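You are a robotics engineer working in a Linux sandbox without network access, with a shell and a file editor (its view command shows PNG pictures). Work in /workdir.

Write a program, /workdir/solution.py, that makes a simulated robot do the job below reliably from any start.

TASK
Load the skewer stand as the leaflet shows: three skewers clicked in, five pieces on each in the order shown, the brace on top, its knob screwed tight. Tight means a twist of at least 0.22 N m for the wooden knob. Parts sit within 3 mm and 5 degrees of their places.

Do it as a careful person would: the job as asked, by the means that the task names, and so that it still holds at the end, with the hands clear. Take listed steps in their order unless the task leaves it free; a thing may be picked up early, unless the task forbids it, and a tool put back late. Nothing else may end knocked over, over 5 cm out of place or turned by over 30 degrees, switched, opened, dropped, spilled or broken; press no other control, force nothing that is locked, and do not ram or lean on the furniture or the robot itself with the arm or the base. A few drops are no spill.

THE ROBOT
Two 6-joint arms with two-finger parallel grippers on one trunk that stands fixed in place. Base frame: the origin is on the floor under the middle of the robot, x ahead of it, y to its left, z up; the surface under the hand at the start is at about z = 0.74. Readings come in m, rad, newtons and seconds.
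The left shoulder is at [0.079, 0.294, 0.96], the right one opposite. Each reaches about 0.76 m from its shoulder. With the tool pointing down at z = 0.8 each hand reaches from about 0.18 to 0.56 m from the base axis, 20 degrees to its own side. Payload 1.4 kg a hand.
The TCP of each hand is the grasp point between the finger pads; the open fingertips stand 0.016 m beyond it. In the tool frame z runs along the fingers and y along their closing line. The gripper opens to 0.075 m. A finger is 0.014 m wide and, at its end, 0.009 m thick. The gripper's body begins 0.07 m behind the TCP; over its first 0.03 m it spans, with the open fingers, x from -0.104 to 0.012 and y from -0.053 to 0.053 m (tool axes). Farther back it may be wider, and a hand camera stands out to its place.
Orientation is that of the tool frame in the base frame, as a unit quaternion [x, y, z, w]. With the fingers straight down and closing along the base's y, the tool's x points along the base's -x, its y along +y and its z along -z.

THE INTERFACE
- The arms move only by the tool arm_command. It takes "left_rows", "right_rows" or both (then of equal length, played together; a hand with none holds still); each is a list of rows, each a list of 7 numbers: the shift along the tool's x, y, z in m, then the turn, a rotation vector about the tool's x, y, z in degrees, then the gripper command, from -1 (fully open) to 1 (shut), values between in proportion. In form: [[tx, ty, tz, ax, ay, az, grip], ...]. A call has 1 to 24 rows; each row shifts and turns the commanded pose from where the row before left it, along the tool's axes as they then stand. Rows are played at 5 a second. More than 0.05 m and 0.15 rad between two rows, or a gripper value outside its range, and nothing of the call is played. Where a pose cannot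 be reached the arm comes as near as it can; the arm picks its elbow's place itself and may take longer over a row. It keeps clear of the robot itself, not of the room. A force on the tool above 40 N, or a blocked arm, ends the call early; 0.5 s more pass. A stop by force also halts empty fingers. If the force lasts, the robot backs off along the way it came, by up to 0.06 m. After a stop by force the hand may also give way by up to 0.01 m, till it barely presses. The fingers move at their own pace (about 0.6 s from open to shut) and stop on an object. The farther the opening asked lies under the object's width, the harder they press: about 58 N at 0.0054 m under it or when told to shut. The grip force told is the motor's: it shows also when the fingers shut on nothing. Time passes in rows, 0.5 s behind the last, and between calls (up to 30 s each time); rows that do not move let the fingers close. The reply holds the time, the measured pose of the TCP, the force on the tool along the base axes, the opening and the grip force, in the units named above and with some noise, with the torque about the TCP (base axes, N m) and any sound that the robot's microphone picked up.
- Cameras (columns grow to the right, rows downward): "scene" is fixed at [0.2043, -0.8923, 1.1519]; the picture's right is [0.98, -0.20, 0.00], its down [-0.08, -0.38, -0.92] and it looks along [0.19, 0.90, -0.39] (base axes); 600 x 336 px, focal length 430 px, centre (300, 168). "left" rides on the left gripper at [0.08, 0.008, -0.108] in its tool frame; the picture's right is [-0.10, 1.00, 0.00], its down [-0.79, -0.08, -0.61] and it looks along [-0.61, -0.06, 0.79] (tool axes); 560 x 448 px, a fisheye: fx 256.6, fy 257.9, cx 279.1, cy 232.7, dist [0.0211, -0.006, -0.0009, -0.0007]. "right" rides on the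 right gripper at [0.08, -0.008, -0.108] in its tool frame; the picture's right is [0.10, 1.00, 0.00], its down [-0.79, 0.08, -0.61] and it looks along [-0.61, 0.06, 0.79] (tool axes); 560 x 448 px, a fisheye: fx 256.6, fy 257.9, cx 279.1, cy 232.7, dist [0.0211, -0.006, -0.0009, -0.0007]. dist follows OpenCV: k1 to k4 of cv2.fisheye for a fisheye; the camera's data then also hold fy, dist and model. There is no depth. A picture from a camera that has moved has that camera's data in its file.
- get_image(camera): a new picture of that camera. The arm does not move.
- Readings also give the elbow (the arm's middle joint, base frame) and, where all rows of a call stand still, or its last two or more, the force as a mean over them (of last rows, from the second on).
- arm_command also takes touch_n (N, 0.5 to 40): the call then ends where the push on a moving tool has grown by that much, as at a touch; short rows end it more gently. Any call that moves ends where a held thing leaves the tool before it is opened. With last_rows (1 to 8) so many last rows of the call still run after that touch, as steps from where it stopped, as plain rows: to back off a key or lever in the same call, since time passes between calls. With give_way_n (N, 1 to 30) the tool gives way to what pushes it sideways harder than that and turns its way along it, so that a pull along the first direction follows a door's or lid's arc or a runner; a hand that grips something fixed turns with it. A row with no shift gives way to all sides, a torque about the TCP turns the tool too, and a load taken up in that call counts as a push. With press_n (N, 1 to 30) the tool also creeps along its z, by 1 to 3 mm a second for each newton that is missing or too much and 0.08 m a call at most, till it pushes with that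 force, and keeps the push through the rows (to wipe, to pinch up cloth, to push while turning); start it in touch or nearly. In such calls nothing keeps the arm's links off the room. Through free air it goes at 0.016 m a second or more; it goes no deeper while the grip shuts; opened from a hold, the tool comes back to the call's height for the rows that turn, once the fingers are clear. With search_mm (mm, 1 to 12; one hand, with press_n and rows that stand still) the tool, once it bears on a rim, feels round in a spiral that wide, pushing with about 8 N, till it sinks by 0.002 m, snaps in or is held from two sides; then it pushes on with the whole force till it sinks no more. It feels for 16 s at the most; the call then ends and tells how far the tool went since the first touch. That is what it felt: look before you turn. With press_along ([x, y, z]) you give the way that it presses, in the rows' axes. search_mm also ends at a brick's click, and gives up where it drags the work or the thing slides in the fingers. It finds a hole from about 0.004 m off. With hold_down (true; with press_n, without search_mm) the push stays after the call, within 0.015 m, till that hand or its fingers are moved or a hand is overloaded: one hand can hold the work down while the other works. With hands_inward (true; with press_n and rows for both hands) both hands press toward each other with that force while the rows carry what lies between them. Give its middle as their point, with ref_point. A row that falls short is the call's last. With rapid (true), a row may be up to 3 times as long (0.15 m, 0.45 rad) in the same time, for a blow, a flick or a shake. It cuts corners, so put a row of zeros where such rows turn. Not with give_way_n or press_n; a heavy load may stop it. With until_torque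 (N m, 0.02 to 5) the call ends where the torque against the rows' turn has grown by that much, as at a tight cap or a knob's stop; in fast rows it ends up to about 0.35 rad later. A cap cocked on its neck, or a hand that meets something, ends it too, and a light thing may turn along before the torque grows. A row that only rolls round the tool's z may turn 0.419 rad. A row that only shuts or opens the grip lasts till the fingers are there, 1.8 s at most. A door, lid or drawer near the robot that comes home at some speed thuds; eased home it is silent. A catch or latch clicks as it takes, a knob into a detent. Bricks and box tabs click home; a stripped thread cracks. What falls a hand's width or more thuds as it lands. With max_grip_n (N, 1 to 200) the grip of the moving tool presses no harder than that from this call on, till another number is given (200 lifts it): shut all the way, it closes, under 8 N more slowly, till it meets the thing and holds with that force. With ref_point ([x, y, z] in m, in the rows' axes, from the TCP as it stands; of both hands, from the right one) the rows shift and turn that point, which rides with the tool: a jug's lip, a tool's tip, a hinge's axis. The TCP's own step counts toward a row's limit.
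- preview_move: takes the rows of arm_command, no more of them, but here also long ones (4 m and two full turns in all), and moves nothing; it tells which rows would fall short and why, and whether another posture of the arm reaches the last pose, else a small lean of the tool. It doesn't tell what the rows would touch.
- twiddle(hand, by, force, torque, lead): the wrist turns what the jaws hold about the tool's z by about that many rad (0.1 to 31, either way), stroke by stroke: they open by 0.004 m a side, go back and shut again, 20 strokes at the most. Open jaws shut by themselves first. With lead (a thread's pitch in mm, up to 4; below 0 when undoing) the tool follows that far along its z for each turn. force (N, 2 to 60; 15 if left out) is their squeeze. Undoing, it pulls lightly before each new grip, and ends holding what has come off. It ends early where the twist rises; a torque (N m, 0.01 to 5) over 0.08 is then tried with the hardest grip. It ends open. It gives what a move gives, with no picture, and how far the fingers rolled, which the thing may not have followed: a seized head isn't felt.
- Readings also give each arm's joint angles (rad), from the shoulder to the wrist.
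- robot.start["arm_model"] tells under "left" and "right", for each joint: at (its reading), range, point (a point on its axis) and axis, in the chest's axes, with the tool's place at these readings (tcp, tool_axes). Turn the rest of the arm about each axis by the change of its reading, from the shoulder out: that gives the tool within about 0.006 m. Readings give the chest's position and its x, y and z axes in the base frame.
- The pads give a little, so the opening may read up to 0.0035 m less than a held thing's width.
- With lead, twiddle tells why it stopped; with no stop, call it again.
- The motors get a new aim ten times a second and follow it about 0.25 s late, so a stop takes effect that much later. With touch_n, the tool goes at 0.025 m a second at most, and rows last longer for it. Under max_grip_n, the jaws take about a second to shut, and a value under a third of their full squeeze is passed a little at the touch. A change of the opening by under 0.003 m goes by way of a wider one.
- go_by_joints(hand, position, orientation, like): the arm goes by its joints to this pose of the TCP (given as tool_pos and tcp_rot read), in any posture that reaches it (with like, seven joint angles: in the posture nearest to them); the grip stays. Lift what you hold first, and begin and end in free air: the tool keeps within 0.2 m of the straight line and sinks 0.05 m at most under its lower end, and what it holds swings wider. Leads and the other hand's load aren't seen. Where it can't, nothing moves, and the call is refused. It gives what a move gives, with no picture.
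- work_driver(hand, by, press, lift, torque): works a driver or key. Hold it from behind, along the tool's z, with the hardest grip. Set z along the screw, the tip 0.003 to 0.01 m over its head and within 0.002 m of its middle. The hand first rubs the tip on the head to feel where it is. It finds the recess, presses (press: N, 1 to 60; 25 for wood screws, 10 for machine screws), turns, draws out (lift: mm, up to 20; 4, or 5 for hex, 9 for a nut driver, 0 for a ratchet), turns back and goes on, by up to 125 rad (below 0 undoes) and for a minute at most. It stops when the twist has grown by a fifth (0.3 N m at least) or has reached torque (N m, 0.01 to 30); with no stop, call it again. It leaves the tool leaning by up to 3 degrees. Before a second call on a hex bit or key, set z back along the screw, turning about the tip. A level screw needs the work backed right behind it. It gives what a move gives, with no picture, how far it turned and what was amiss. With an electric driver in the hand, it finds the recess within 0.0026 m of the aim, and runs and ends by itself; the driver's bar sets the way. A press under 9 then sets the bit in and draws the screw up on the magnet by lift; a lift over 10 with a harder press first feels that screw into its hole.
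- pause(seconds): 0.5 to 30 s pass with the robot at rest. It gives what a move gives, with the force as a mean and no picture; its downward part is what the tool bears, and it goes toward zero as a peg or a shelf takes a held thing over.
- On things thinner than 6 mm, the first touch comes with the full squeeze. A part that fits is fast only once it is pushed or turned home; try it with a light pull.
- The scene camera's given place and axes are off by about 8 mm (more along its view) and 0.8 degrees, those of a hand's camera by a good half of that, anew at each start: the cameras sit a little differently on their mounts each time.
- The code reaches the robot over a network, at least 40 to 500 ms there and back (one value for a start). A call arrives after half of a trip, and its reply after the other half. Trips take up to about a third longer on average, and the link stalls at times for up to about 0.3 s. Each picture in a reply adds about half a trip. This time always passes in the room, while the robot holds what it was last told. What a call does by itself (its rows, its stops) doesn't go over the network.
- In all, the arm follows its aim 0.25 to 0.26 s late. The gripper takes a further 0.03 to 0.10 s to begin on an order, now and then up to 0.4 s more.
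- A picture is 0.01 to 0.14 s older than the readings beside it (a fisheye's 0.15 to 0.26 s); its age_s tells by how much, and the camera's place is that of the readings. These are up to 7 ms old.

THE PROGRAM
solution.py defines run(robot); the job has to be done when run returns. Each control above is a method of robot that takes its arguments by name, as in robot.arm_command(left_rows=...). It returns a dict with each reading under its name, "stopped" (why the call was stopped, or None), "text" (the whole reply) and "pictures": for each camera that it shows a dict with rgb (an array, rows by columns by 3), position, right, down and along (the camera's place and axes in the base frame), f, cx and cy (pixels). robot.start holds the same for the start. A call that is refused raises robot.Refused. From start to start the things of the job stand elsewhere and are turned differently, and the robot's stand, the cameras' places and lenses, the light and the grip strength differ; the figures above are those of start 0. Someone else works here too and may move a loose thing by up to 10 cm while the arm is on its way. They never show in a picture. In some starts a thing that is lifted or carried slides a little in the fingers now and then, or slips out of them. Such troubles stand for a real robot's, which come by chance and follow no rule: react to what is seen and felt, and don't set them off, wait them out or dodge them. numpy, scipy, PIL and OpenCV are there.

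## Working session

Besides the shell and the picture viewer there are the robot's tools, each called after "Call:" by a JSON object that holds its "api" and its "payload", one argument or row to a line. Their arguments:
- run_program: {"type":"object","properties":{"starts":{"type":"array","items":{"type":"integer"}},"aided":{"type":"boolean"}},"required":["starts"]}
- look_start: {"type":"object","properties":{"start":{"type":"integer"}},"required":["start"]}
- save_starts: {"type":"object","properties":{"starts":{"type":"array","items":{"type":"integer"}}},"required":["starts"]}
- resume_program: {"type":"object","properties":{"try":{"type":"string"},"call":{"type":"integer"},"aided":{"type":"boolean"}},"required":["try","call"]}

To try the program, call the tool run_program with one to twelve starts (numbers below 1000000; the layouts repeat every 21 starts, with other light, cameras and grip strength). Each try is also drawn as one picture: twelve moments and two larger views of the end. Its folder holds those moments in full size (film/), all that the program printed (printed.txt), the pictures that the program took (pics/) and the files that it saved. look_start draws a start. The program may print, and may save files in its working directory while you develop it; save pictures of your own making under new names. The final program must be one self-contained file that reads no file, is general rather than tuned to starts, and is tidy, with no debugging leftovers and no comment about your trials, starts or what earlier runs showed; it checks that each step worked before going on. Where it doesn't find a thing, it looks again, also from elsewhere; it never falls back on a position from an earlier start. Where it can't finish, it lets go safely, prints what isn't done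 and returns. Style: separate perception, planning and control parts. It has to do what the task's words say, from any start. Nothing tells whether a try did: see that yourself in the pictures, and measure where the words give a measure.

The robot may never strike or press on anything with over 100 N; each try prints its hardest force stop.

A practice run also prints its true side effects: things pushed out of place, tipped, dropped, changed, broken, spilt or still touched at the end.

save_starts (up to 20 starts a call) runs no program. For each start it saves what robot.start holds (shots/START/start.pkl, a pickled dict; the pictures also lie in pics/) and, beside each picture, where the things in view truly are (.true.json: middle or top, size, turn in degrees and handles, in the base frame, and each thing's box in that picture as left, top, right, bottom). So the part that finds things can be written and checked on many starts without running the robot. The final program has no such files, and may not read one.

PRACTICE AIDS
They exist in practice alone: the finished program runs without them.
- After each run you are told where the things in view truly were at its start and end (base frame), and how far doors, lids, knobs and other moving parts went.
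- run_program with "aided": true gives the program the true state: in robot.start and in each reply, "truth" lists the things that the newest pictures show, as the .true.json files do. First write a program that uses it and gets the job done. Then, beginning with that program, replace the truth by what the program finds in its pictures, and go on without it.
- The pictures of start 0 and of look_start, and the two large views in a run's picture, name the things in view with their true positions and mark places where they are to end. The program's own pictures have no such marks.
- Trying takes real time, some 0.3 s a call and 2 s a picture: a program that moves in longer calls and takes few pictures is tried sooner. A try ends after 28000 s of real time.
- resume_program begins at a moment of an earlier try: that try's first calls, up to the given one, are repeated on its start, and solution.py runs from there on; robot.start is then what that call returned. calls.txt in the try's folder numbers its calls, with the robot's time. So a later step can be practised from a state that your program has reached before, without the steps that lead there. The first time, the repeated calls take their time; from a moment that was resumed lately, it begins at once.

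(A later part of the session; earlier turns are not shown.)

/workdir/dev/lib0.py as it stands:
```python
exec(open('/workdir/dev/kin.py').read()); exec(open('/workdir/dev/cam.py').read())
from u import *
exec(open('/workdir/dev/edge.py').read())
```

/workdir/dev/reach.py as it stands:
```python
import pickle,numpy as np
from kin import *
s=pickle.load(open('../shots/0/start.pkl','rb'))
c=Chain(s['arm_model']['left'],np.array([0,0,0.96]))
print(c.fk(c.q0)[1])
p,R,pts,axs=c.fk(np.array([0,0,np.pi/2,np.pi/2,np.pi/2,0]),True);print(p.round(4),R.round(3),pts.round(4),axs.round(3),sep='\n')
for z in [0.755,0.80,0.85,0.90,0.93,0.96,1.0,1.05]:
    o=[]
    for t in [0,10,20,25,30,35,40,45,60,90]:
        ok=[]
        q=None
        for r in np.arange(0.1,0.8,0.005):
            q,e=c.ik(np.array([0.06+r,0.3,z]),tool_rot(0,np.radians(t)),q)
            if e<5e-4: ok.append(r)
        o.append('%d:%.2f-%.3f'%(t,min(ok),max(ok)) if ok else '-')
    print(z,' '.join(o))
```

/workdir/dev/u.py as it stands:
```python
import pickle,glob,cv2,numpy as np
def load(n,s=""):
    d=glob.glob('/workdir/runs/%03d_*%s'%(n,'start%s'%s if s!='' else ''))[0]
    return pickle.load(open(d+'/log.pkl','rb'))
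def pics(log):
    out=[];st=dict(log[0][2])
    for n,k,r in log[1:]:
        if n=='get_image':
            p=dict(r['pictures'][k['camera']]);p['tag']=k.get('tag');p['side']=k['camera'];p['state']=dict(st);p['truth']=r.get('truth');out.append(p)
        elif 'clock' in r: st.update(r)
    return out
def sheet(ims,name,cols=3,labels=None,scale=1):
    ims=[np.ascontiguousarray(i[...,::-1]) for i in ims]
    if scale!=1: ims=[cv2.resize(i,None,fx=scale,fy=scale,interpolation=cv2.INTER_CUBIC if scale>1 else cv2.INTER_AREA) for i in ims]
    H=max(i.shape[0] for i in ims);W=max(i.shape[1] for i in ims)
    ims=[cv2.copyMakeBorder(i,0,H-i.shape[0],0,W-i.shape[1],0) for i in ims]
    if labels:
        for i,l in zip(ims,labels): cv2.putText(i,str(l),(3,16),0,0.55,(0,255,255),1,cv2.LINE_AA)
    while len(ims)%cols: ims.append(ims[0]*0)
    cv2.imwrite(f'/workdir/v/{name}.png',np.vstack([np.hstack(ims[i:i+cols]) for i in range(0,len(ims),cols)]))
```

View /workdir/v/a.png

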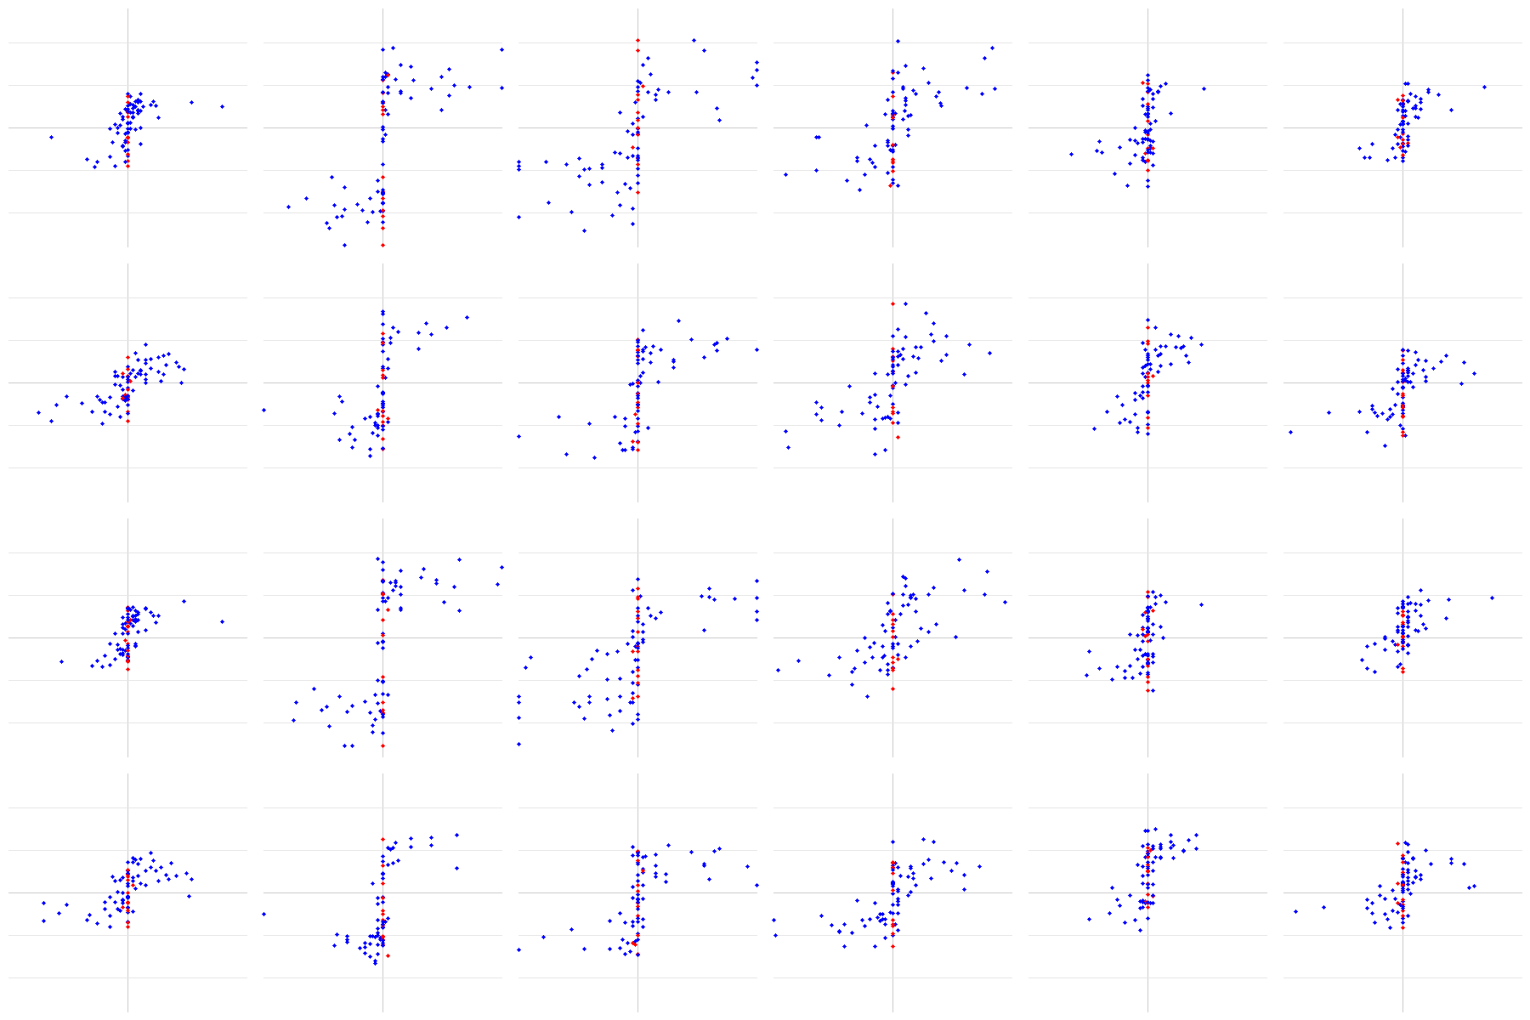

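```bash
cd /workdir/dev; mkdir -p old; mv g[0-9]*.py col.py reach.py e[0-9].py old/
cat > m1_geom.py <<'E'
"""Loads the skewer stand: three skewers, five pieces on each, the brace and its knob.

Parts of this file: geometry, arm kinematics, perception, planning, control, and the job itself.
Lengths are in metres, angles in radians unless a name says otherwise.
"""
import copy
import itertools

import cv2
import numpy as np
from scipy.optimize import least_squares
from scipy.spatial.transform import Rotation

# ======================================================================================
# Geometry
# ======================================================================================

MM = 0.001
DEG = np.pi / 180
UP = np.array([0.0, 0.0, 1.0])


def norm(v):
    return np.linalg.norm(v, axis=-1)


def unit(v):
    return v / (norm(v)[..., None] + 1e-12)


def ramp(x, lo, hi):
    """0 at lo, 1 at hi, flat beyond."""
    return np.clip((x - lo) / (hi - lo), 0, 1)


def wrap(angle, period=2 * np.pi):
    return (angle + period / 2) % period - period / 2


def heading(angle):
    return np.stack([np.cos(angle), np.sin(angle), np.zeros_like(angle, float)], -1)


def bearing(v):
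    return np.arctan2(v[..., 1], v[..., 0])


def angle_between(a, b):
    return np.arccos(np.clip(np.sum(unit(a) * unit(b), -1), -1, 1))


def turn(vector):
    """Rotation matrix of a rotation vector."""
    return cv2.Rodrigues(np.array(vector, float))[0]


def turn_vector(R):
    return Rotation.from_matrix(R).as_rotvec()


def turn_onto(a, b):
    """The smallest rotation that takes direction a to direction b."""
    return turn(unit(np.cross(a, b)) * angle_between(a, b))


def about(axis, angle):
    """Rotation matrices about the x, y or z axis (0, 1, 2) for an array of angles."""
    i, j = (axis + 1) % 3, (axis + 2) % 3
    R = np.zeros(np.shape(angle) + (3, 3))
    R[..., axis, axis] = 1
    R[..., i, i] = R[..., j, j] = np.cos(angle)
    R[..., j, i] = np.sin(angle)
    R[..., i, j] = -R[..., j, i]
    return R


def apply(R, v):
    return (R @ np.asarray(v, float)[..., None])[..., 0]


def nearest_rotation(M):
    U, _, V = np.linalg.svd(np.asarray(M, float))
    return U @ V


def leaning(azimuth, tilt):
    """Tool axes with a level closing line, the fingers pointing down and by tilt toward azimuth."""
    return about(2, azimuth) @ about(1, -np.asarray(tilt)) @ np.diag([-1.0, 1.0, -1.0])


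class Pose:
    """A place p and axes R; both may carry leading array dimensions."""

    def __init__(self, p, R=None):
        self.p = np.array(p, float)
        self.R = np.eye(3) if R is None else np.array(R, float)

    def __matmul__(self, other):
        return Pose(self.p + apply(self.R, other.p), self.R @ other.R)

    def __getitem__(self, index):
        return Pose(self.p[index], self.R[index])

    def inverse(self):
        Rt = np.swapaxes(self.R, -1, -2)
        return Pose(-apply(Rt, self.p), Rt)

    def points(self, local):
        return np.asarray(local) @ np.swapaxes(self.R, -1, -2) + self.p[..., None, :]

    def point(self, local):
        return self.p + apply(self.R, local)

    def shifted(self, shift):
        return Pose(self.p + shift, self.R)

    def nudged(self, x):
        """Shifted by x[:3] and turned in place by the rotation vector x[3:6]."""
        return Pose(self.p + x[:3], turn(x[3:6]) @ self.R)

    def toward(self, other, fractions):
        """Poses on the straight way to other."""
        f = np.asarray(fractions)[:, None]
        swing = Rotation.from_rotvec(f * turn_vector(other.R @ self.R.T)).as_matrix()
        return Pose(self.p + f * (other.p - self.p), swing @ self.R)

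    @property
    def axis(self):
        return self.R[..., 2]


E
cat > m2_kin.py <<'E'
# ======================================================================================
# Arm kinematics
# ======================================================================================

class Kinematics:
    """Closed-form kinematics of one arm, with a model of how its true pose differs from its readings."""

    JOINT_AXES = (2, 1, 1, 1, 0, 2)
    SQUARE = np.array([0, 0, np.pi / 2, np.pi / 2, np.pi / 2, 0])
    ERROR_SPREAD = np.array([1.5, 1.5, 1.5, 2.5, 2.5, 4.0, 0.15, 0.2, 0.8]) * DEG

    def __init__(self, model, chest):
        self.joints = [i for i, axis in enumerate(model["axis"]) if any(axis)]
        at, limits, points, axes = (np.array(model[k], float)[self.joints]
                                    for k in ("at", "range", "point", "axis"))
        self.low, self.high = limits.T
        self.start = Pose(model["tcp"] + chest, nearest_rotation(np.transpose(model["tool_axes"])))
        carried, hinge, self.sign = Pose(np.zeros(3)), [], np.ones(6)
        for i in range(6):
            hinge.append(carried.point(points[i] + chest))
            self.sign[i] = np.sign(apply(carried.R, axes[i])[self.JOINT_AXES[i]])
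            R = turn(unit(axes[i]) * (self.SQUARE[i] - at[i]))
            carried = carried @ Pose((np.eye(3) - R) @ (points[i] + chest), R)
        tool = carried @ self.start
        wrist = np.array([hinge[5][0], hinge[5][1], hinge[4][2]])
        self.base = hinge[0]
        self.links = np.diff([*hinge[:4], wrist], axis=0) * [1, 0, 1]
        self.flange = Pose(tool.p - wrist, tool.R)
        self.error = np.zeros(len(self.ERROR_SPREAD))

    def _plane(self, q):
        """Joint turns, and shoulder, elbow, forearm's end and wrist in the arm's upright plane."""
        t = (q - self.SQUARE) * self.sign
        pitch = np.concatenate([0 * t[..., :1], np.cumsum(t[..., 1:4], -1)], -1)
        return t, pitch[..., 3], np.cumsum(apply(about(1, pitch), self.links), -2)

    def forward(self, q):
        t, pitch, corners = self._plane(q)
        swing = about(2, t[..., 0])
        R = swing @ about(1, pitch) @ about(0, t[..., 4]) @ about(2, t[..., 5])
        return Pose(self.base + apply(swing, corners[..., 3, :]), R) @ self.flange

    def inverse(self, tool):
        """Joint angles for tool poses, and how far inside its limits each posture is (below 0: out of reach)."""
        wrist = tool @ self.flange.inverse()
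        swing = bearing(wrist.p - self.base)
        M = about(2, -swing) @ wrist.R
        pitch = np.arctan2(M[..., 0, 2], M[..., 2, 2])
        side = -np.arcsin(np.clip(M[..., 1, 2], -1, 1))
        roll = np.arctan2(M[..., 1, 0], M[..., 1, 1])
        d = apply(about(2, -swing), wrist.p - self.base) - self.links[0] - apply(about(1, pitch), self.links[3])
        upper, fore, span = norm(self.links[1]), norm(self.links[2]), norm(d)
        bend = np.arccos(np.clip((span ** 2 - upper ** 2 - fore ** 2) / (2 * upper * fore), -1, 1))
        rest = np.arctan2(self.links[1:3, 0], self.links[1:3, 2])
        shoulder = (np.arctan2(d[..., 0], d[..., 2]) - rest[0]
                    - np.arctan2(fore * np.sin(bend), upper + fore * np.cos(bend)))
        elbow = bend - rest[1] + rest[0]
        t = np.stack([swing, shoulder, elbow, pitch - shoulder - elbow, side, roll], -1)
        q = self.SQUARE + wrap(t) * self.sign
        room = np.minimum(q - self.low, self.high - q).min(-1)
        return q, np.minimum(room, 8 * (upper + fore - span))

    def play(self, q, error=None):
        """True joint angles minus readings: fixed offsets, and sag under the arm's own weight."""
        error = self.error if error is None else error
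        _, pitch, corners = self._plane(q)
        out = corners[..., 0]
        hand = out[..., 3] - 0.08 * np.sin(pitch)
        centres = np.stack([(out[..., 0] + out[..., 1]) / 2, (out[..., 1] + out[..., 2]) / 2, hand], -1)
        weights = np.triu([[14.0, 10.0, 15.0]] * 3)
        torque = ((centres[..., None, :] - out[..., :3, None]) * weights).sum(-1) - [7.0, 5.5, 0.8]
        sag = np.zeros(np.shape(q))
        sag[..., 1:4] = torque * error[6:9] * self.sign[1:4]
        return error[:6] + sag

    def true_pose(self, q, error=None):
        return self.forward(q + self.play(q, error))

    def readings_for(self, tool):
        """The readings at which the tool truly has the given poses, and the room left to the limits."""
        q, room = self.inverse(tool)
        q = q - self.play(q - self.play(q))
        return q, np.minimum(np.minimum(room + 0.05, self.inverse(self.forward(q))[1]),
                             np.where(room < 0, room, np.inf))


E
cat > t1.py <<'E'
exec(open('m1_geom.py').read()+open('m2_kin.py').read())
from u import *
np.set_printoptions(suppress=True,precision=4,linewidth=200)
log=load(5);st=log[0][2]
for sd in ['left','right']:
    K=Kinematics(st['arm_model'][sd],np.array(st['chest position']));print(K.sign,K.links,K.flange.p,K.flange.R,K.base)
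    E=[]
    for n,k,r in log[1:]:
        if n!='arm_command':continue
        q=np.array(r[sd+'_joint angles'])[K.joints];T=K.forward(q);q2,room=K.inverse(T)
        E.append([norm(T.p-r[sd+'_tool_pos']),norm(turn_vector(T.R.T@Rotation.from_quat(r[sd+'_tcp_rot']).as_matrix())),abs(q2-q).max(),room])
    print(np.max(E,0),np.min(E,0))
for z in (0.93,0.94,0.95):
  for r in (0.40,0.412,0.437,0.466):
    for t in (0,5,10,15):
        az=np.arange(-125,126,1)*DEG;q,room=K.inverse(Pose(np.tile([0.06+r,-0.3,z],(len(az),1)),leaning(az,0*az+t*DEG)));ok=room>0.01
        e=np.flatnonzero(np.diff(np.r_[0,ok,0]));print(z,r,t,e-125,end=' | ')
    print()
E
python3 t1.py
```

```text
[-1.  1.  1.  1.  1.  1.] [[ 0.02   -0.      0.0409]
 [ 0.0001  0.      0.264 ]
 [ 0.2449 -0.      0.0601]
 [ 0.0001  0.     -0.074 ]] [-0.044  -0.     -0.1663] [[-1.     -0.      0.0001]
 [-0.      1.     -0.    ]
 [-0.0001 -0.     -1.    ]] [0.06   0.3    0.9193]
[0.0009 0.0036 0.     0.9739] [0.0002 0.0005 0.     0.1329]
[ 1.  1.  1.  1. -1. -1.] [[ 0.02    0.      0.0409]
 [ 0.      0.      0.264 ]
 [ 0.245  -0.      0.06  ]
 [ 0.     -0.     -0.074 ]] [-0.044  -0.0001 -0.1663] [[-1.     -0.0002 -0.0001]
 [-0.0002  1.      0.    ]
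 [ 0.0001  0.     -1.    ]] [ 0.06   -0.3     0.9193]
[0.0007 0.003  0.     0.8562] [0.0001 0.0002 0.     0.1569]
0.93 0.4 0 [-123  124] | 0.93 0.4 5 [-121  122] | 0.93 0.4 10 [-118  119] | 0.93 0.4 15 [-116  117] | 
0.93 0.412 0 [-122  123] | 0.93 0.412 5 [-120  121] | 0.93 0.412 10 [-118  119] | 0.93 0.412 15 [-116  117] | 
0.93 0.437 0 [-122  -27   28  123] | 0.93 0.437 5 [-120  121] | 0.93 0.437 10 [-118  119] | 0.93 0.437 15 [-116  117] | 
0.93 0.466 0 [-122  -78   79  123] | 0.93 0.466 5 [-120  -46   47  121] | 0.93 0.466 10 [-105  106] | 0.93 0.466 15 [-95  96] | 
0.94 0.4 0 [-123  124] | 0.94 0.4 5 [-121  122] | 0.94 0.4 10 [-118  119] | 0.94 0.4 15 [-116  117] | 
0.94 0.412 0 [-122  123] | 0.94 0.412 5 [-120  121] | 0.94 0.412 10 [-118  119] | 0.94 0.412 15 [-116  117] | 
0.94 0.437 0 [-122  -46   47  123] | 0.94 0.437 5 [-120  121] | 0.94 0.437 10 [-118  119] | 0.94 0.437 15 [-109  110] | 
0.94 0.466 0 [-122  -89   90  123] | 0.94 0.466 5 [-120  -90   90  121] | 0.94 0.466 10 [-87  89] | 0.94 0.466 15 [-87  88] | 
0.95 0.4 0 [-123  124] | 0.95 0.4 5 [-121  122] | 0.95 0.4 10 [-118  119] | 0.95 0.4 15 [-116  117] | 
0.95 0.412 0 [-122  123] | 0.95 0.412 5 [-120  121] | 0.95 0.412 10 [-118  119] | 0.95 0.412 15 [-116  117] | 
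0.95 0.437 0 [-122  -61   62  123] | 0.95 0.437 5 [-120  121] | 0.95 0.437 10 [-117  119] | 0.95 0.437 15 [-101  103] | 
0.95 0.466 0 [-122 -101  102  123] | 0.95 0.466 5 [] | 0.95 0.466 10 [-67  69] | 0.95 0.466 15 [-79  80] | 
```

```bash
cd /workdir; ls; ls dev dev/old
```

```text
dev
pics
runs
shots
solution.py
start0
tab.py
v
dev:
base.py
cam.py
edge.py
hs.py
kin.py
lib0.py
m1_geom.py
m2_kin.py
old
pose5.pkl
pose5b.pkl
t1.py
u.py

dev/old:
col.py
e1.py
e2.py
e3.py
g1.py
g10.py
g2.py
g3.py
g4.py
g5.py
g6.py
g7.py
g8.py
g9.py
reach.py
```

```bash
cd /workdir/dev; cat m1_geom.py m2_kin.py
```

```text
"""Loads the skewer stand: three skewers, five pieces on each, the brace and its knob.

Parts of this file: geometry, arm kinematics, perception, planning, control, and the job itself.
Lengths are in metres, angles in radians unless a name says otherwise.
"""
import copy
import itertools

import cv2
import numpy as np
from scipy.optimize import least_squares
from scipy.spatial.transform import Rotation

# ======================================================================================
# Geometry
# ======================================================================================

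MM = 0.001
DEG = np.pi / 180
UP = np.array([0.0, 0.0, 1.0])


def norm(v):
    return np.linalg.norm(v, axis=-1)


def unit(v):
    return v / (norm(v)[..., None] + 1e-12)


def ramp(x, lo, hi):
    """0 at lo, 1 at hi, flat beyond."""
    return np.clip((x - lo) / (hi - lo), 0, 1)


def wrap(angle, period=2 * np.pi):
    return (angle + period / 2) % period - period / 2


def heading(angle):
    return np.stack([np.cos(angle), np.sin(angle), np.zeros_like(angle, float)], -1)


def bearing(v):
    return np.arctan2(v[..., 1], v[..., 0])


def angle_between(a, b):
    return np.arccos(np.clip(np.sum(unit(a) * unit(b), -1), -1, 1))


def turn(vector):
    """Rotation matrix of a rotation vector."""
    return cv2.Rodrigues(np.array(vector, float))[0]


def turn_vector(R):
    return Rotation.from_matrix(R).as_rotvec()


def turn_onto(a, b):
    """The smallest rotation that takes direction a to direction b."""
    return turn(unit(np.cross(a, b)) * angle_between(a, b))


def about(axis, angle):
    """Rotation matrices about the x, y or z axis (0, 1, 2) for an array of angles."""
    i, j = (axis + 1) % 3, (axis + 2) % 3
    R = np.zeros(np.shape(angle) + (3, 3))
    R[..., axis, axis] = 1
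    R[..., i, i] = R[..., j, j] = np.cos(angle)
    R[..., j, i] = np.sin(angle)
    R[..., i, j] = -R[..., j, i]
    return R


def apply(R, v):
    return (R @ np.asarray(v, float)[..., None])[..., 0]


def nearest_rotation(M):
    U, _, V = np.linalg.svd(np.asarray(M, float))
    return U @ V


def leaning(azimuth, tilt):
    """Tool axes with a level closing line, the fingers pointing down and by tilt toward azimuth."""
    return about(2, azimuth) @ about(1, -np.asarray(tilt)) @ np.diag([-1.0, 1.0, -1.0])


class Pose:
    """A place p and axes R; both may carry leading array dimensions."""

    def __init__(self, p, R=None):
        self.p = np.array(p, float)
        self.R = np.eye(3) if R is None else np.array(R, float)

    def __matmul__(self, other):
        return Pose(self.p + apply(self.R, other.p), self.R @ other.R)

    def __getitem__(self, index):
        return Pose(self.p[index], self.R[index])

    def inverse(self):
        Rt = np.swapaxes(self.R, -1, -2)
        return Pose(-apply(Rt, self.p), Rt)

    def points(self, local):
        return np.asarray(local) @ np.swapaxes(self.R, -1, -2) + self.p[..., None, :]

    def point(self, local):
        return self.p + apply(self.R, local)

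    def shifted(self, shift):
        return Pose(self.p + shift, self.R)

    def nudged(self, x):
        """Shifted by x[:3] and turned in place by the rotation vector x[3:6]."""
        return Pose(self.p + x[:3], turn(x[3:6]) @ self.R)

    def toward(self, other, fractions):
        """Poses on the straight way to other."""
        f = np.asarray(fractions)[:, None]
        swing = Rotation.from_rotvec(f * turn_vector(other.R @ self.R.T)).as_matrix()
        return Pose(self.p + f * (other.p - self.p), swing @ self.R)

    @property
    def axis(self):
        return self.R[..., 2]


# ======================================================================================
# Arm kinematics
# ======================================================================================

class Kinematics:
    """Closed-form kinematics of one arm, with a model of how its true pose differs from its readings."""

    JOINT_AXES = (2, 1, 1, 1, 0, 2)
    SQUARE = np.array([0, 0, np.pi / 2, np.pi / 2, np.pi / 2, 0])
    ERROR_SPREAD = np.array([1.5, 1.5, 1.5, 2.5, 2.5, 4.0, 0.15, 0.2, 0.8]) * DEG

    def __init__(self, model, chest):
        self.joints = [i for i, axis in enumerate(model["axis"]) if any(axis)]
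        at, limits, points, axes = (np.array(model[k], float)[self.joints]
                                    for k in ("at", "range", "point", "axis"))
        self.low, self.high = limits.T
        self.start = Pose(model["tcp"] + chest, nearest_rotation(np.transpose(model["tool_axes"])))
        carried, hinge, self.sign = Pose(np.zeros(3)), [], np.ones(6)
        for i in range(6):
            hinge.append(carried.point(points[i] + chest))
            self.sign[i] = np.sign(apply(carried.R, axes[i])[self.JOINT_AXES[i]])
            R = turn(unit(axes[i]) * (self.SQUARE[i] - at[i]))
            carried = carried @ Pose((np.eye(3) - R) @ (points[i] + chest), R)
        tool = carried @ self.start
        wrist = np.array([hinge[5][0], hinge[5][1], hinge[4][2]])
        self.base = hinge[0]
        self.links = np.diff([*hinge[:4], wrist], axis=0) * [1, 0, 1]
        self.flange = Pose(tool.p - wrist, tool.R)
        self.error = np.zeros(len(self.ERROR_SPREAD))

    def _plane(self, q):
        """Joint turns, and shoulder, elbow, forearm's end and wrist in the arm's upright plane."""
        t = (q - self.SQUARE) * self.sign
        pitch = np.concatenate([0 * t[..., :1], np.cumsum(t[..., 1:4], -1)], -1)
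        return t, pitch[..., 3], np.cumsum(apply(about(1, pitch), self.links), -2)

    def forward(self, q):
        t, pitch, corners = self._plane(q)
        swing = about(2, t[..., 0])
        R = swing @ about(1, pitch) @ about(0, t[..., 4]) @ about(2, t[..., 5])
        return Pose(self.base + apply(swing, corners[..., 3, :]), R) @ self.flange

    def inverse(self, tool):
        """Joint angles for tool poses, and how far inside its limits each posture is (below 0: out of reach)."""
        wrist = tool @ self.flange.inverse()
        swing = bearing(wrist.p - self.base)
        M = about(2, -swing) @ wrist.R
        pitch = np.arctan2(M[..., 0, 2], M[..., 2, 2])
        side = -np.arcsin(np.clip(M[..., 1, 2], -1, 1))
        roll = np.arctan2(M[..., 1, 0], M[..., 1, 1])
        d = apply(about(2, -swing), wrist.p - self.base) - self.links[0] - apply(about(1, pitch), self.links[3])
        upper, fore, span = norm(self.links[1]), norm(self.links[2]), norm(d)
        bend = np.arccos(np.clip((span ** 2 - upper ** 2 - fore ** 2) / (2 * upper * fore), -1, 1))
        rest = np.arctan2(self.links[1:3, 0], self.links[1:3, 2])
        shoulder = (np.arctan2(d[..., 0], d[..., 2]) - rest[0]
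                    - np.arctan2(fore * np.sin(bend), upper + fore * np.cos(bend)))
        elbow = bend - rest[1] + rest[0]
        t = np.stack([swing, shoulder, elbow, pitch - shoulder - elbow, side, roll], -1)
        q = self.SQUARE + wrap(t) * self.sign
        room = np.minimum(q - self.low, self.high - q).min(-1)
        return q, np.minimum(room, 8 * (upper + fore - span))

    def play(self, q, error=None):
        """True joint angles minus readings: fixed offsets, and sag under the arm's own weight."""
        error = self.error if error is None else error
        _, pitch, corners = self._plane(q)
        out = corners[..., 0]
        hand = out[..., 3] - 0.08 * np.sin(pitch)
        centres = np.stack([(out[..., 0] + out[..., 1]) / 2, (out[..., 1] + out[..., 2]) / 2, hand], -1)
        weights = np.triu([[14.0, 10.0, 15.0]] * 3)
        torque = ((centres[..., None, :] - out[..., :3, None]) * weights).sum(-1) - [7.0, 5.5, 0.8]
        sag = np.zeros(np.shape(q))
        sag[..., 1:4] = torque * error[6:9] * self.sign[1:4]
        return error[:6] + sag

    def true_pose(self, q, error=None):
        return self.forward(q + self.play(q, error))

    def readings_for(self, tool):
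        """The readings at which the tool truly has the given poses, and the room left to the limits."""
        q, room = self.inverse(tool)
        q = q - self.play(q - self.play(q))
        return q, np.minimum(np.minimum(room + 0.05, self.inverse(self.forward(q))[1]),
                             np.where(room < 0, room, np.inf))
```

```bash
cd /workdir/dev; cat base.py u.py cam.py edge.py
```

```text
import time, pickle, os
class Rec:
    def __init__(s, robot):
        s._r=robot; s.start=robot.start; s.Refused=robot.Refused; s.log=[('start',{},robot.start)]; s.tag=''
    def __getattr__(s,n):
        f=getattr(s._r,n)
        def g(**k):
            r=f(**k); s.log.append((n,dict(k,tag=s.tag),r)); return r
        return g
    def save(s): pickle.dump(s.log,open('log.pkl','wb'))

class Arm:
    def __init__(s, robot, side, state):
        s.robot, s.side, s.state = robot, side, state
        s.chain=Chain(pickle.load(open('/workdir/shots/0/start.pkl','rb'))['arm_model'][side], np.array([0,0,0.96]))
        s.grip=-1.0
    @property
    def p(s): return np.array(s.state[s.side+'_tool_pos'])
    @property
    def R(s): return Rot.from_quat(s.state[s.side+'_tcp_rot']).as_matrix()
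    @property
    def gap(s): return s.state[s.side+'_finger_gap']
    def rows(s, rows, **k):
        r=s.robot.arm_command(**{s.side+'_rows':[[float(x) for x in w] for w in rows]},**k)
        s.state.update(r); s.last=r
        if r['stopped']: print('STOP',s.side,r['stopped'])
        return r
    def path(s, ways, step=0.04, turn=0.14):
        p,R=s.p,s.R; rows=[]
        for P,Q in ways:
            Q=R if Q is None else Q; P=np.array(P,float)
            w=Rot.from_matrix(R.T@Q).as_rotvec()
            n=max(1,int(np.ceil(max(np.linalg.norm(P-p)/step,np.linalg.norm(w)/turn))))
            d=(P-p)/n
            for i in range(n):
                rows.append([*(R.T@d),*np.degrees(w/n),s.grip]); R=R@rotvec(w/n)
            p=P
        return rows
    def go(s, P, Q=None, fix=0, step=0.04, via=(), **k):
        Q=s.R if Q is None else Q
        rows=s.path([*via,(P,Q)],step)
        for i in range(0,len(rows),24):
            r=s.rows(rows[i:i+24],**k)
            if r['stopped']: return r
        for _ in range(fix):
            if np.linalg.norm(s.p-P)<0.0007: break
            r=s.rows(s.path([(P,Q)]))
        return r
    def jaw(s, gap, n=1, **k):
        s.grip=float(np.clip(1-2*gap/0.075,-1,1))
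        return s.rows([[0,0,0,0,0,0,s.grip]]*n,**k)
    def look(s, tag=''):
        s.robot.tag=tag
        r=s.robot.get_image(camera=s.side); s.robot.tag=''
        return r['pictures'][s.side]
    def info(s,tag):
        st=s.state
        print(tag,s.side,'t',st['clock'],s.p,st[s.side+'_contact_force'],'gap',s.gap,st[s.side+'_grip_force'],st['stopped'],[l for l in st['text'].split('\n') if not l.startswith(('left_','right_','chest','clock')) and 'allow a turn' not in l])
D=np.radians
def run(robot):
    robot=Rec(robot); st=dict(robot.start)
    try: main(robot,Arm(robot,'left',st),Arm(robot,'right',st))
    finally: robot.save()
import pickle,glob,cv2,numpy as np
def load(n,s=""):
    d=glob.glob('/workdir/runs/%03d_*%s'%(n,'start%s'%s if s!='' else ''))[0]
    return pickle.load(open(d+'/log.pkl','rb'))
def pics(log):
    out=[];st=dict(log[0][2])
    for n,k,r in log[1:]:
        if n=='get_image':
            p=dict(r['pictures'][k['camera']]);p['tag']=k.get('tag');p['side']=k['camera'];p['state']=dict(st);p['truth']=r.get('truth');out.append(p)
        elif 'clock' in r: st.update(r)
    return out
def sheet(ims,name,cols=3,labels=None,scale=1):
    ims=[np.ascontiguousarray(i[...,::-1]) for i in ims]
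    if scale!=1: ims=[cv2.resize(i,None,fx=scale,fy=scale,interpolation=cv2.INTER_CUBIC if scale>1 else cv2.INTER_AREA) for i in ims]
    H=max(i.shape[0] for i in ims);W=max(i.shape[1] for i in ims)
    ims=[cv2.copyMakeBorder(i,0,H-i.shape[0],0,W-i.shape[1],0) for i in ims]
    if labels:
        for i,l in zip(ims,labels): cv2.putText(i,str(l),(3,16),0,0.55,(0,255,255),1,cv2.LINE_AA)
    while len(ims)%cols: ims.append(ims[0]*0)
    cv2.imwrite(f'/workdir/v/{name}.png',np.vstack([np.hstack(ims[i:i+cols]) for i in range(0,len(ims),cols)]))
import cv2
class View:
    def __init__(self, pic):
        self.rgb = np.asarray(pic['rgb'])
        self.p = np.array(pic['position'], float)
        self.R = ortho(np.array([pic['right'], pic['down'], pic['along']], float).T)
        self.f = np.array([pic['f'], pic.get('fy', pic['f'])])
        self.c = np.array([pic['cx'], pic['cy']])
        self.k = np.array(pic['dist']) if pic.get('model') == 'fisheye' else None
    def pix(self, X):
        r = np.hypot(X[..., 0], X[..., 1]) + 1e-12
        if self.k is None:
            return X[..., :2] / X[..., 2:] * self.f + self.c
        t = np.arctan2(r, X[..., 2]); s = t * t; k = self.k
        d = t * (1 + s * (k[0] + s * (k[1] + s * (k[2] + s * k[3]))))
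        return X[..., :2] * (d / r)[..., None] * self.f + self.c
    def project(self, P):
        return self.pix((np.asarray(P) - self.p) @ self.R)
    def ray(self, uv):
        m = (np.asarray(uv, float) - self.c) / self.f
        d = np.linalg.norm(m, axis=-1) + 1e-12
        if self.k is None: t = np.arctan(d)
        else:
            t = d.copy(); k = self.k
            for _ in range(6):
                s = t * t
                t = d / (1 + s * (k[0] + s * (k[1] + s * (k[2] + s * k[3]))))
        return np.concatenate([m * (np.sin(t) / d)[..., None], np.cos(t)[..., None]], -1) @ self.R.T
    def on_plane(self, uv, z):
        d = self.ray(uv)
        return self.p + d * ((z - self.p[2]) / d[..., 2])[..., None]
import copy
from scipy.optimize import least_squares
def ring(r, z, n=40):
    t = np.arange(n) * 2 * np.pi / n
    return np.stack([r * np.cos(t), r * np.sin(t), np.full(n, float(z))], 1)
def lathe(*profile, n=40):
    return np.vstack([ring(r, z, n) for r, z in profile])
def ramp(x, lo, hi):
    return np.clip((x - lo) / (hi - lo), 0, 1)
def sample(img, uv):
    uv = uv.astype(np.float32)
    return cv2.remap(img, uv[..., 0], uv[..., 1], cv2.INTER_LINEAR, borderMode=cv2.BORDER_REPLICATE)
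class Pic(View):
    def __init__(self, pic):
        View.__init__(self, pic)
        self.img = self.rgb.astype(np.float32)
        grey = self.img[385:445, 230:330].reshape(-1, 3).mean(0)
        L = np.log(cv2.GaussianBlur(self.img, (0, 0), 0.7) + 3) - np.log(grey + 3)
        a, b = L[..., 0] - L[..., 1], L[..., 1] - L[..., 2] - 0.02
        self.hue, self.sat, self.lum = np.degrees(np.arctan2(b, a)), np.hypot(a, b), L.mean(2)
        self.maps = {}
    def map(self, kind):
        if kind not in self.maps:
            h, s, l = self.hue, self.sat, self.lum
            band = lambda a, b, c, d: ramp(h, a, b) * ramp(h, d, c)
            self.maps[kind] = dict(
                onion=lambda: band(-80, -60, -8, 4) * ramp(s, 0.10, 0.2),
                pork=lambda: band(-5, 5, 28, 38) * ramp(s, 0.12, 0.22),
                sausage=lambda: band(-5, 5, 30, 40) * ramp(s, 0.2, 0.4),
                pickle=lambda: band(78, 86, 115, 130) * ramp(s, 0.22, 0.42),
                pineapple=lambda: band(60, 68, 84, 90) * ramp(s, 0.3, 0.55),
                brass=lambda: band(50, 62, 86, 95) * ramp(s, 0.3, 0.7),
                dark=lambda: ramp(s, 0.24, 0.12) * ramp(l, 0.55, 0.3),
                steel=lambda: ramp(s, 0.3, 0.15) * ramp(l, 0.0, 0.3),
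            )[kind]().astype(np.float32)
        return self.maps[kind]
    def moved(self, x):
        v = copy.copy(self); v.p = self.p + x[:3]; v.R = rotvec(x[3:6]) @ self.R
        return v
def outline(view, X, spacing=3.0):
    """weights (i,j,t) of points on the silhouette of the convex hull of X, and outward normals"""
    d = X - view.p
    w = d.mean(0); w /= np.linalg.norm(w)
    e1 = np.cross(w, view.R[:, 1]); e1 /= np.linalg.norm(e1); e2 = np.cross(w, e1)
    flat = np.stack([d @ e1, d @ e2], 1) / np.maximum(d @ w, 1e-3)[:, None]
    i = cv2.convexHull((flat * 1000).astype(np.float32), returnPoints=False)[:, 0]
    j = np.roll(i, -1)
    u = view.project(X)
    s = np.r_[0, np.cumsum(np.linalg.norm(u[j] - u[i], axis=1))]
    at = np.linspace(0, s[-1], int(np.clip(s[-1] / spacing, 16, 120)), endpoint=False)
    k = np.searchsorted(s, at, 'right') - 1
    t = ((at - s[k]) / (s[k + 1] - s[k]))[:, None]
    i, j = i[k], j[k]
    P = X[i] * (1 - t) + X[j] * t
    uv = view.project(P)
    g = view.project(P + 0.01 * (X[j] - X[i])) - uv
    n = np.stack([g[:, 1], -g[:, 0]], 1) / np.linalg.norm(g, axis=1)[:, None]
    n *= np.sign(np.sum(n * (uv - uv.mean(0))))
    return (i, j, t), uv, n
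def find_edges(view, F, uv, n, reach, least=0.35):
    s = np.arange(-reach - 3, reach + 3.01, 0.5)
    prof = sample(F, uv[:, None] + n[:, None] * s[None, :, None])
    c = np.cumsum(np.pad(prof, ((0, 0), (1, 0))), 1)
    m = np.arange(6, len(s) - 6)
    step = ((c[:, m] - c[:, m - 6]) - (c[:, m + 7] - c[:, m + 1])) / 6
    best = np.argmax(step - 0.25 * (s[m] / reach) ** 2, 1)
    strength = step[np.arange(len(uv)), best]
    at = s[m][best]
    o = np.arange(-3, 3.01, 0.5)
    for _ in range(2):
        rgb = sample(view.img, uv[:, None] + n[:, None] * (at[:, None] + o)[..., None])
        inner, outer = rgb[:, :3].mean(1), rgb[:, -3:].mean(1)
        d = inner - outer
        dd = (d * d).sum(1) + 1e-6
        alpha = np.clip(np.einsum('nsc,nc->ns', rgb[:, 2:-2] - outer[:, None], d) / dd[:, None], 0, 1)
        at = at + np.clip(alpha.sum(1) * 0.5 - 2.25, -1, 1) * (dd > 100)
    e = uv + n * at[:, None]
    ok = (strength > least) & (np.hypot(*(e - view.c).T) < 272) & (e[:, 1] > 3) & (e[:, 1] < 330)
    return e, ok
def draw(view, items, crop=None, k=3):
    im = cv2.resize(view.rgb, None, fx=k, fy=k, interpolation=cv2.INTER_CUBIC)
    for uv, col in items:
        for u in np.atleast_2d(uv): cv2.circle(im, (int((u[0] + .5) * k), int((u[1] + .5) * k)), 1, col, -1)
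    if crop is not None:
        x, y, r = [int(c * k) for c in crop]; im = cv2.getRectSubPix(im, (2 * r, 2 * r), (x, y))
    return im
def any_edges(view, uv, n, reach, least=8):
    s = np.arange(-reach - 1, reach + 1.01, 0.25)
    rgb = sample(view.img, uv[:, None] + n[:, None] * s[None, :, None])
    g = np.linalg.norm(rgb[:, 6:] - rgb[:, :-6], axis=2); s = s[3:-3]
    w = g * (1 - 0.4 * (s / reach) ** 2)
    k = np.clip(np.argmax(w, 1), 1, len(s) - 2); r = np.arange(len(uv))
    near = np.exp(-0.5 * ((s - s[k][:, None]) / 1.0) ** 2) * g ** 2
    at = (near * s).sum(1) / (near.sum(1) + 1e-9)
    e = uv + n * at[:, None]
    return e, (g[r, k] > least) & (np.hypot(*(e - view.c).T) < 272) & (e[:, 1] > 3) & (e[:, 1] < 345)
```

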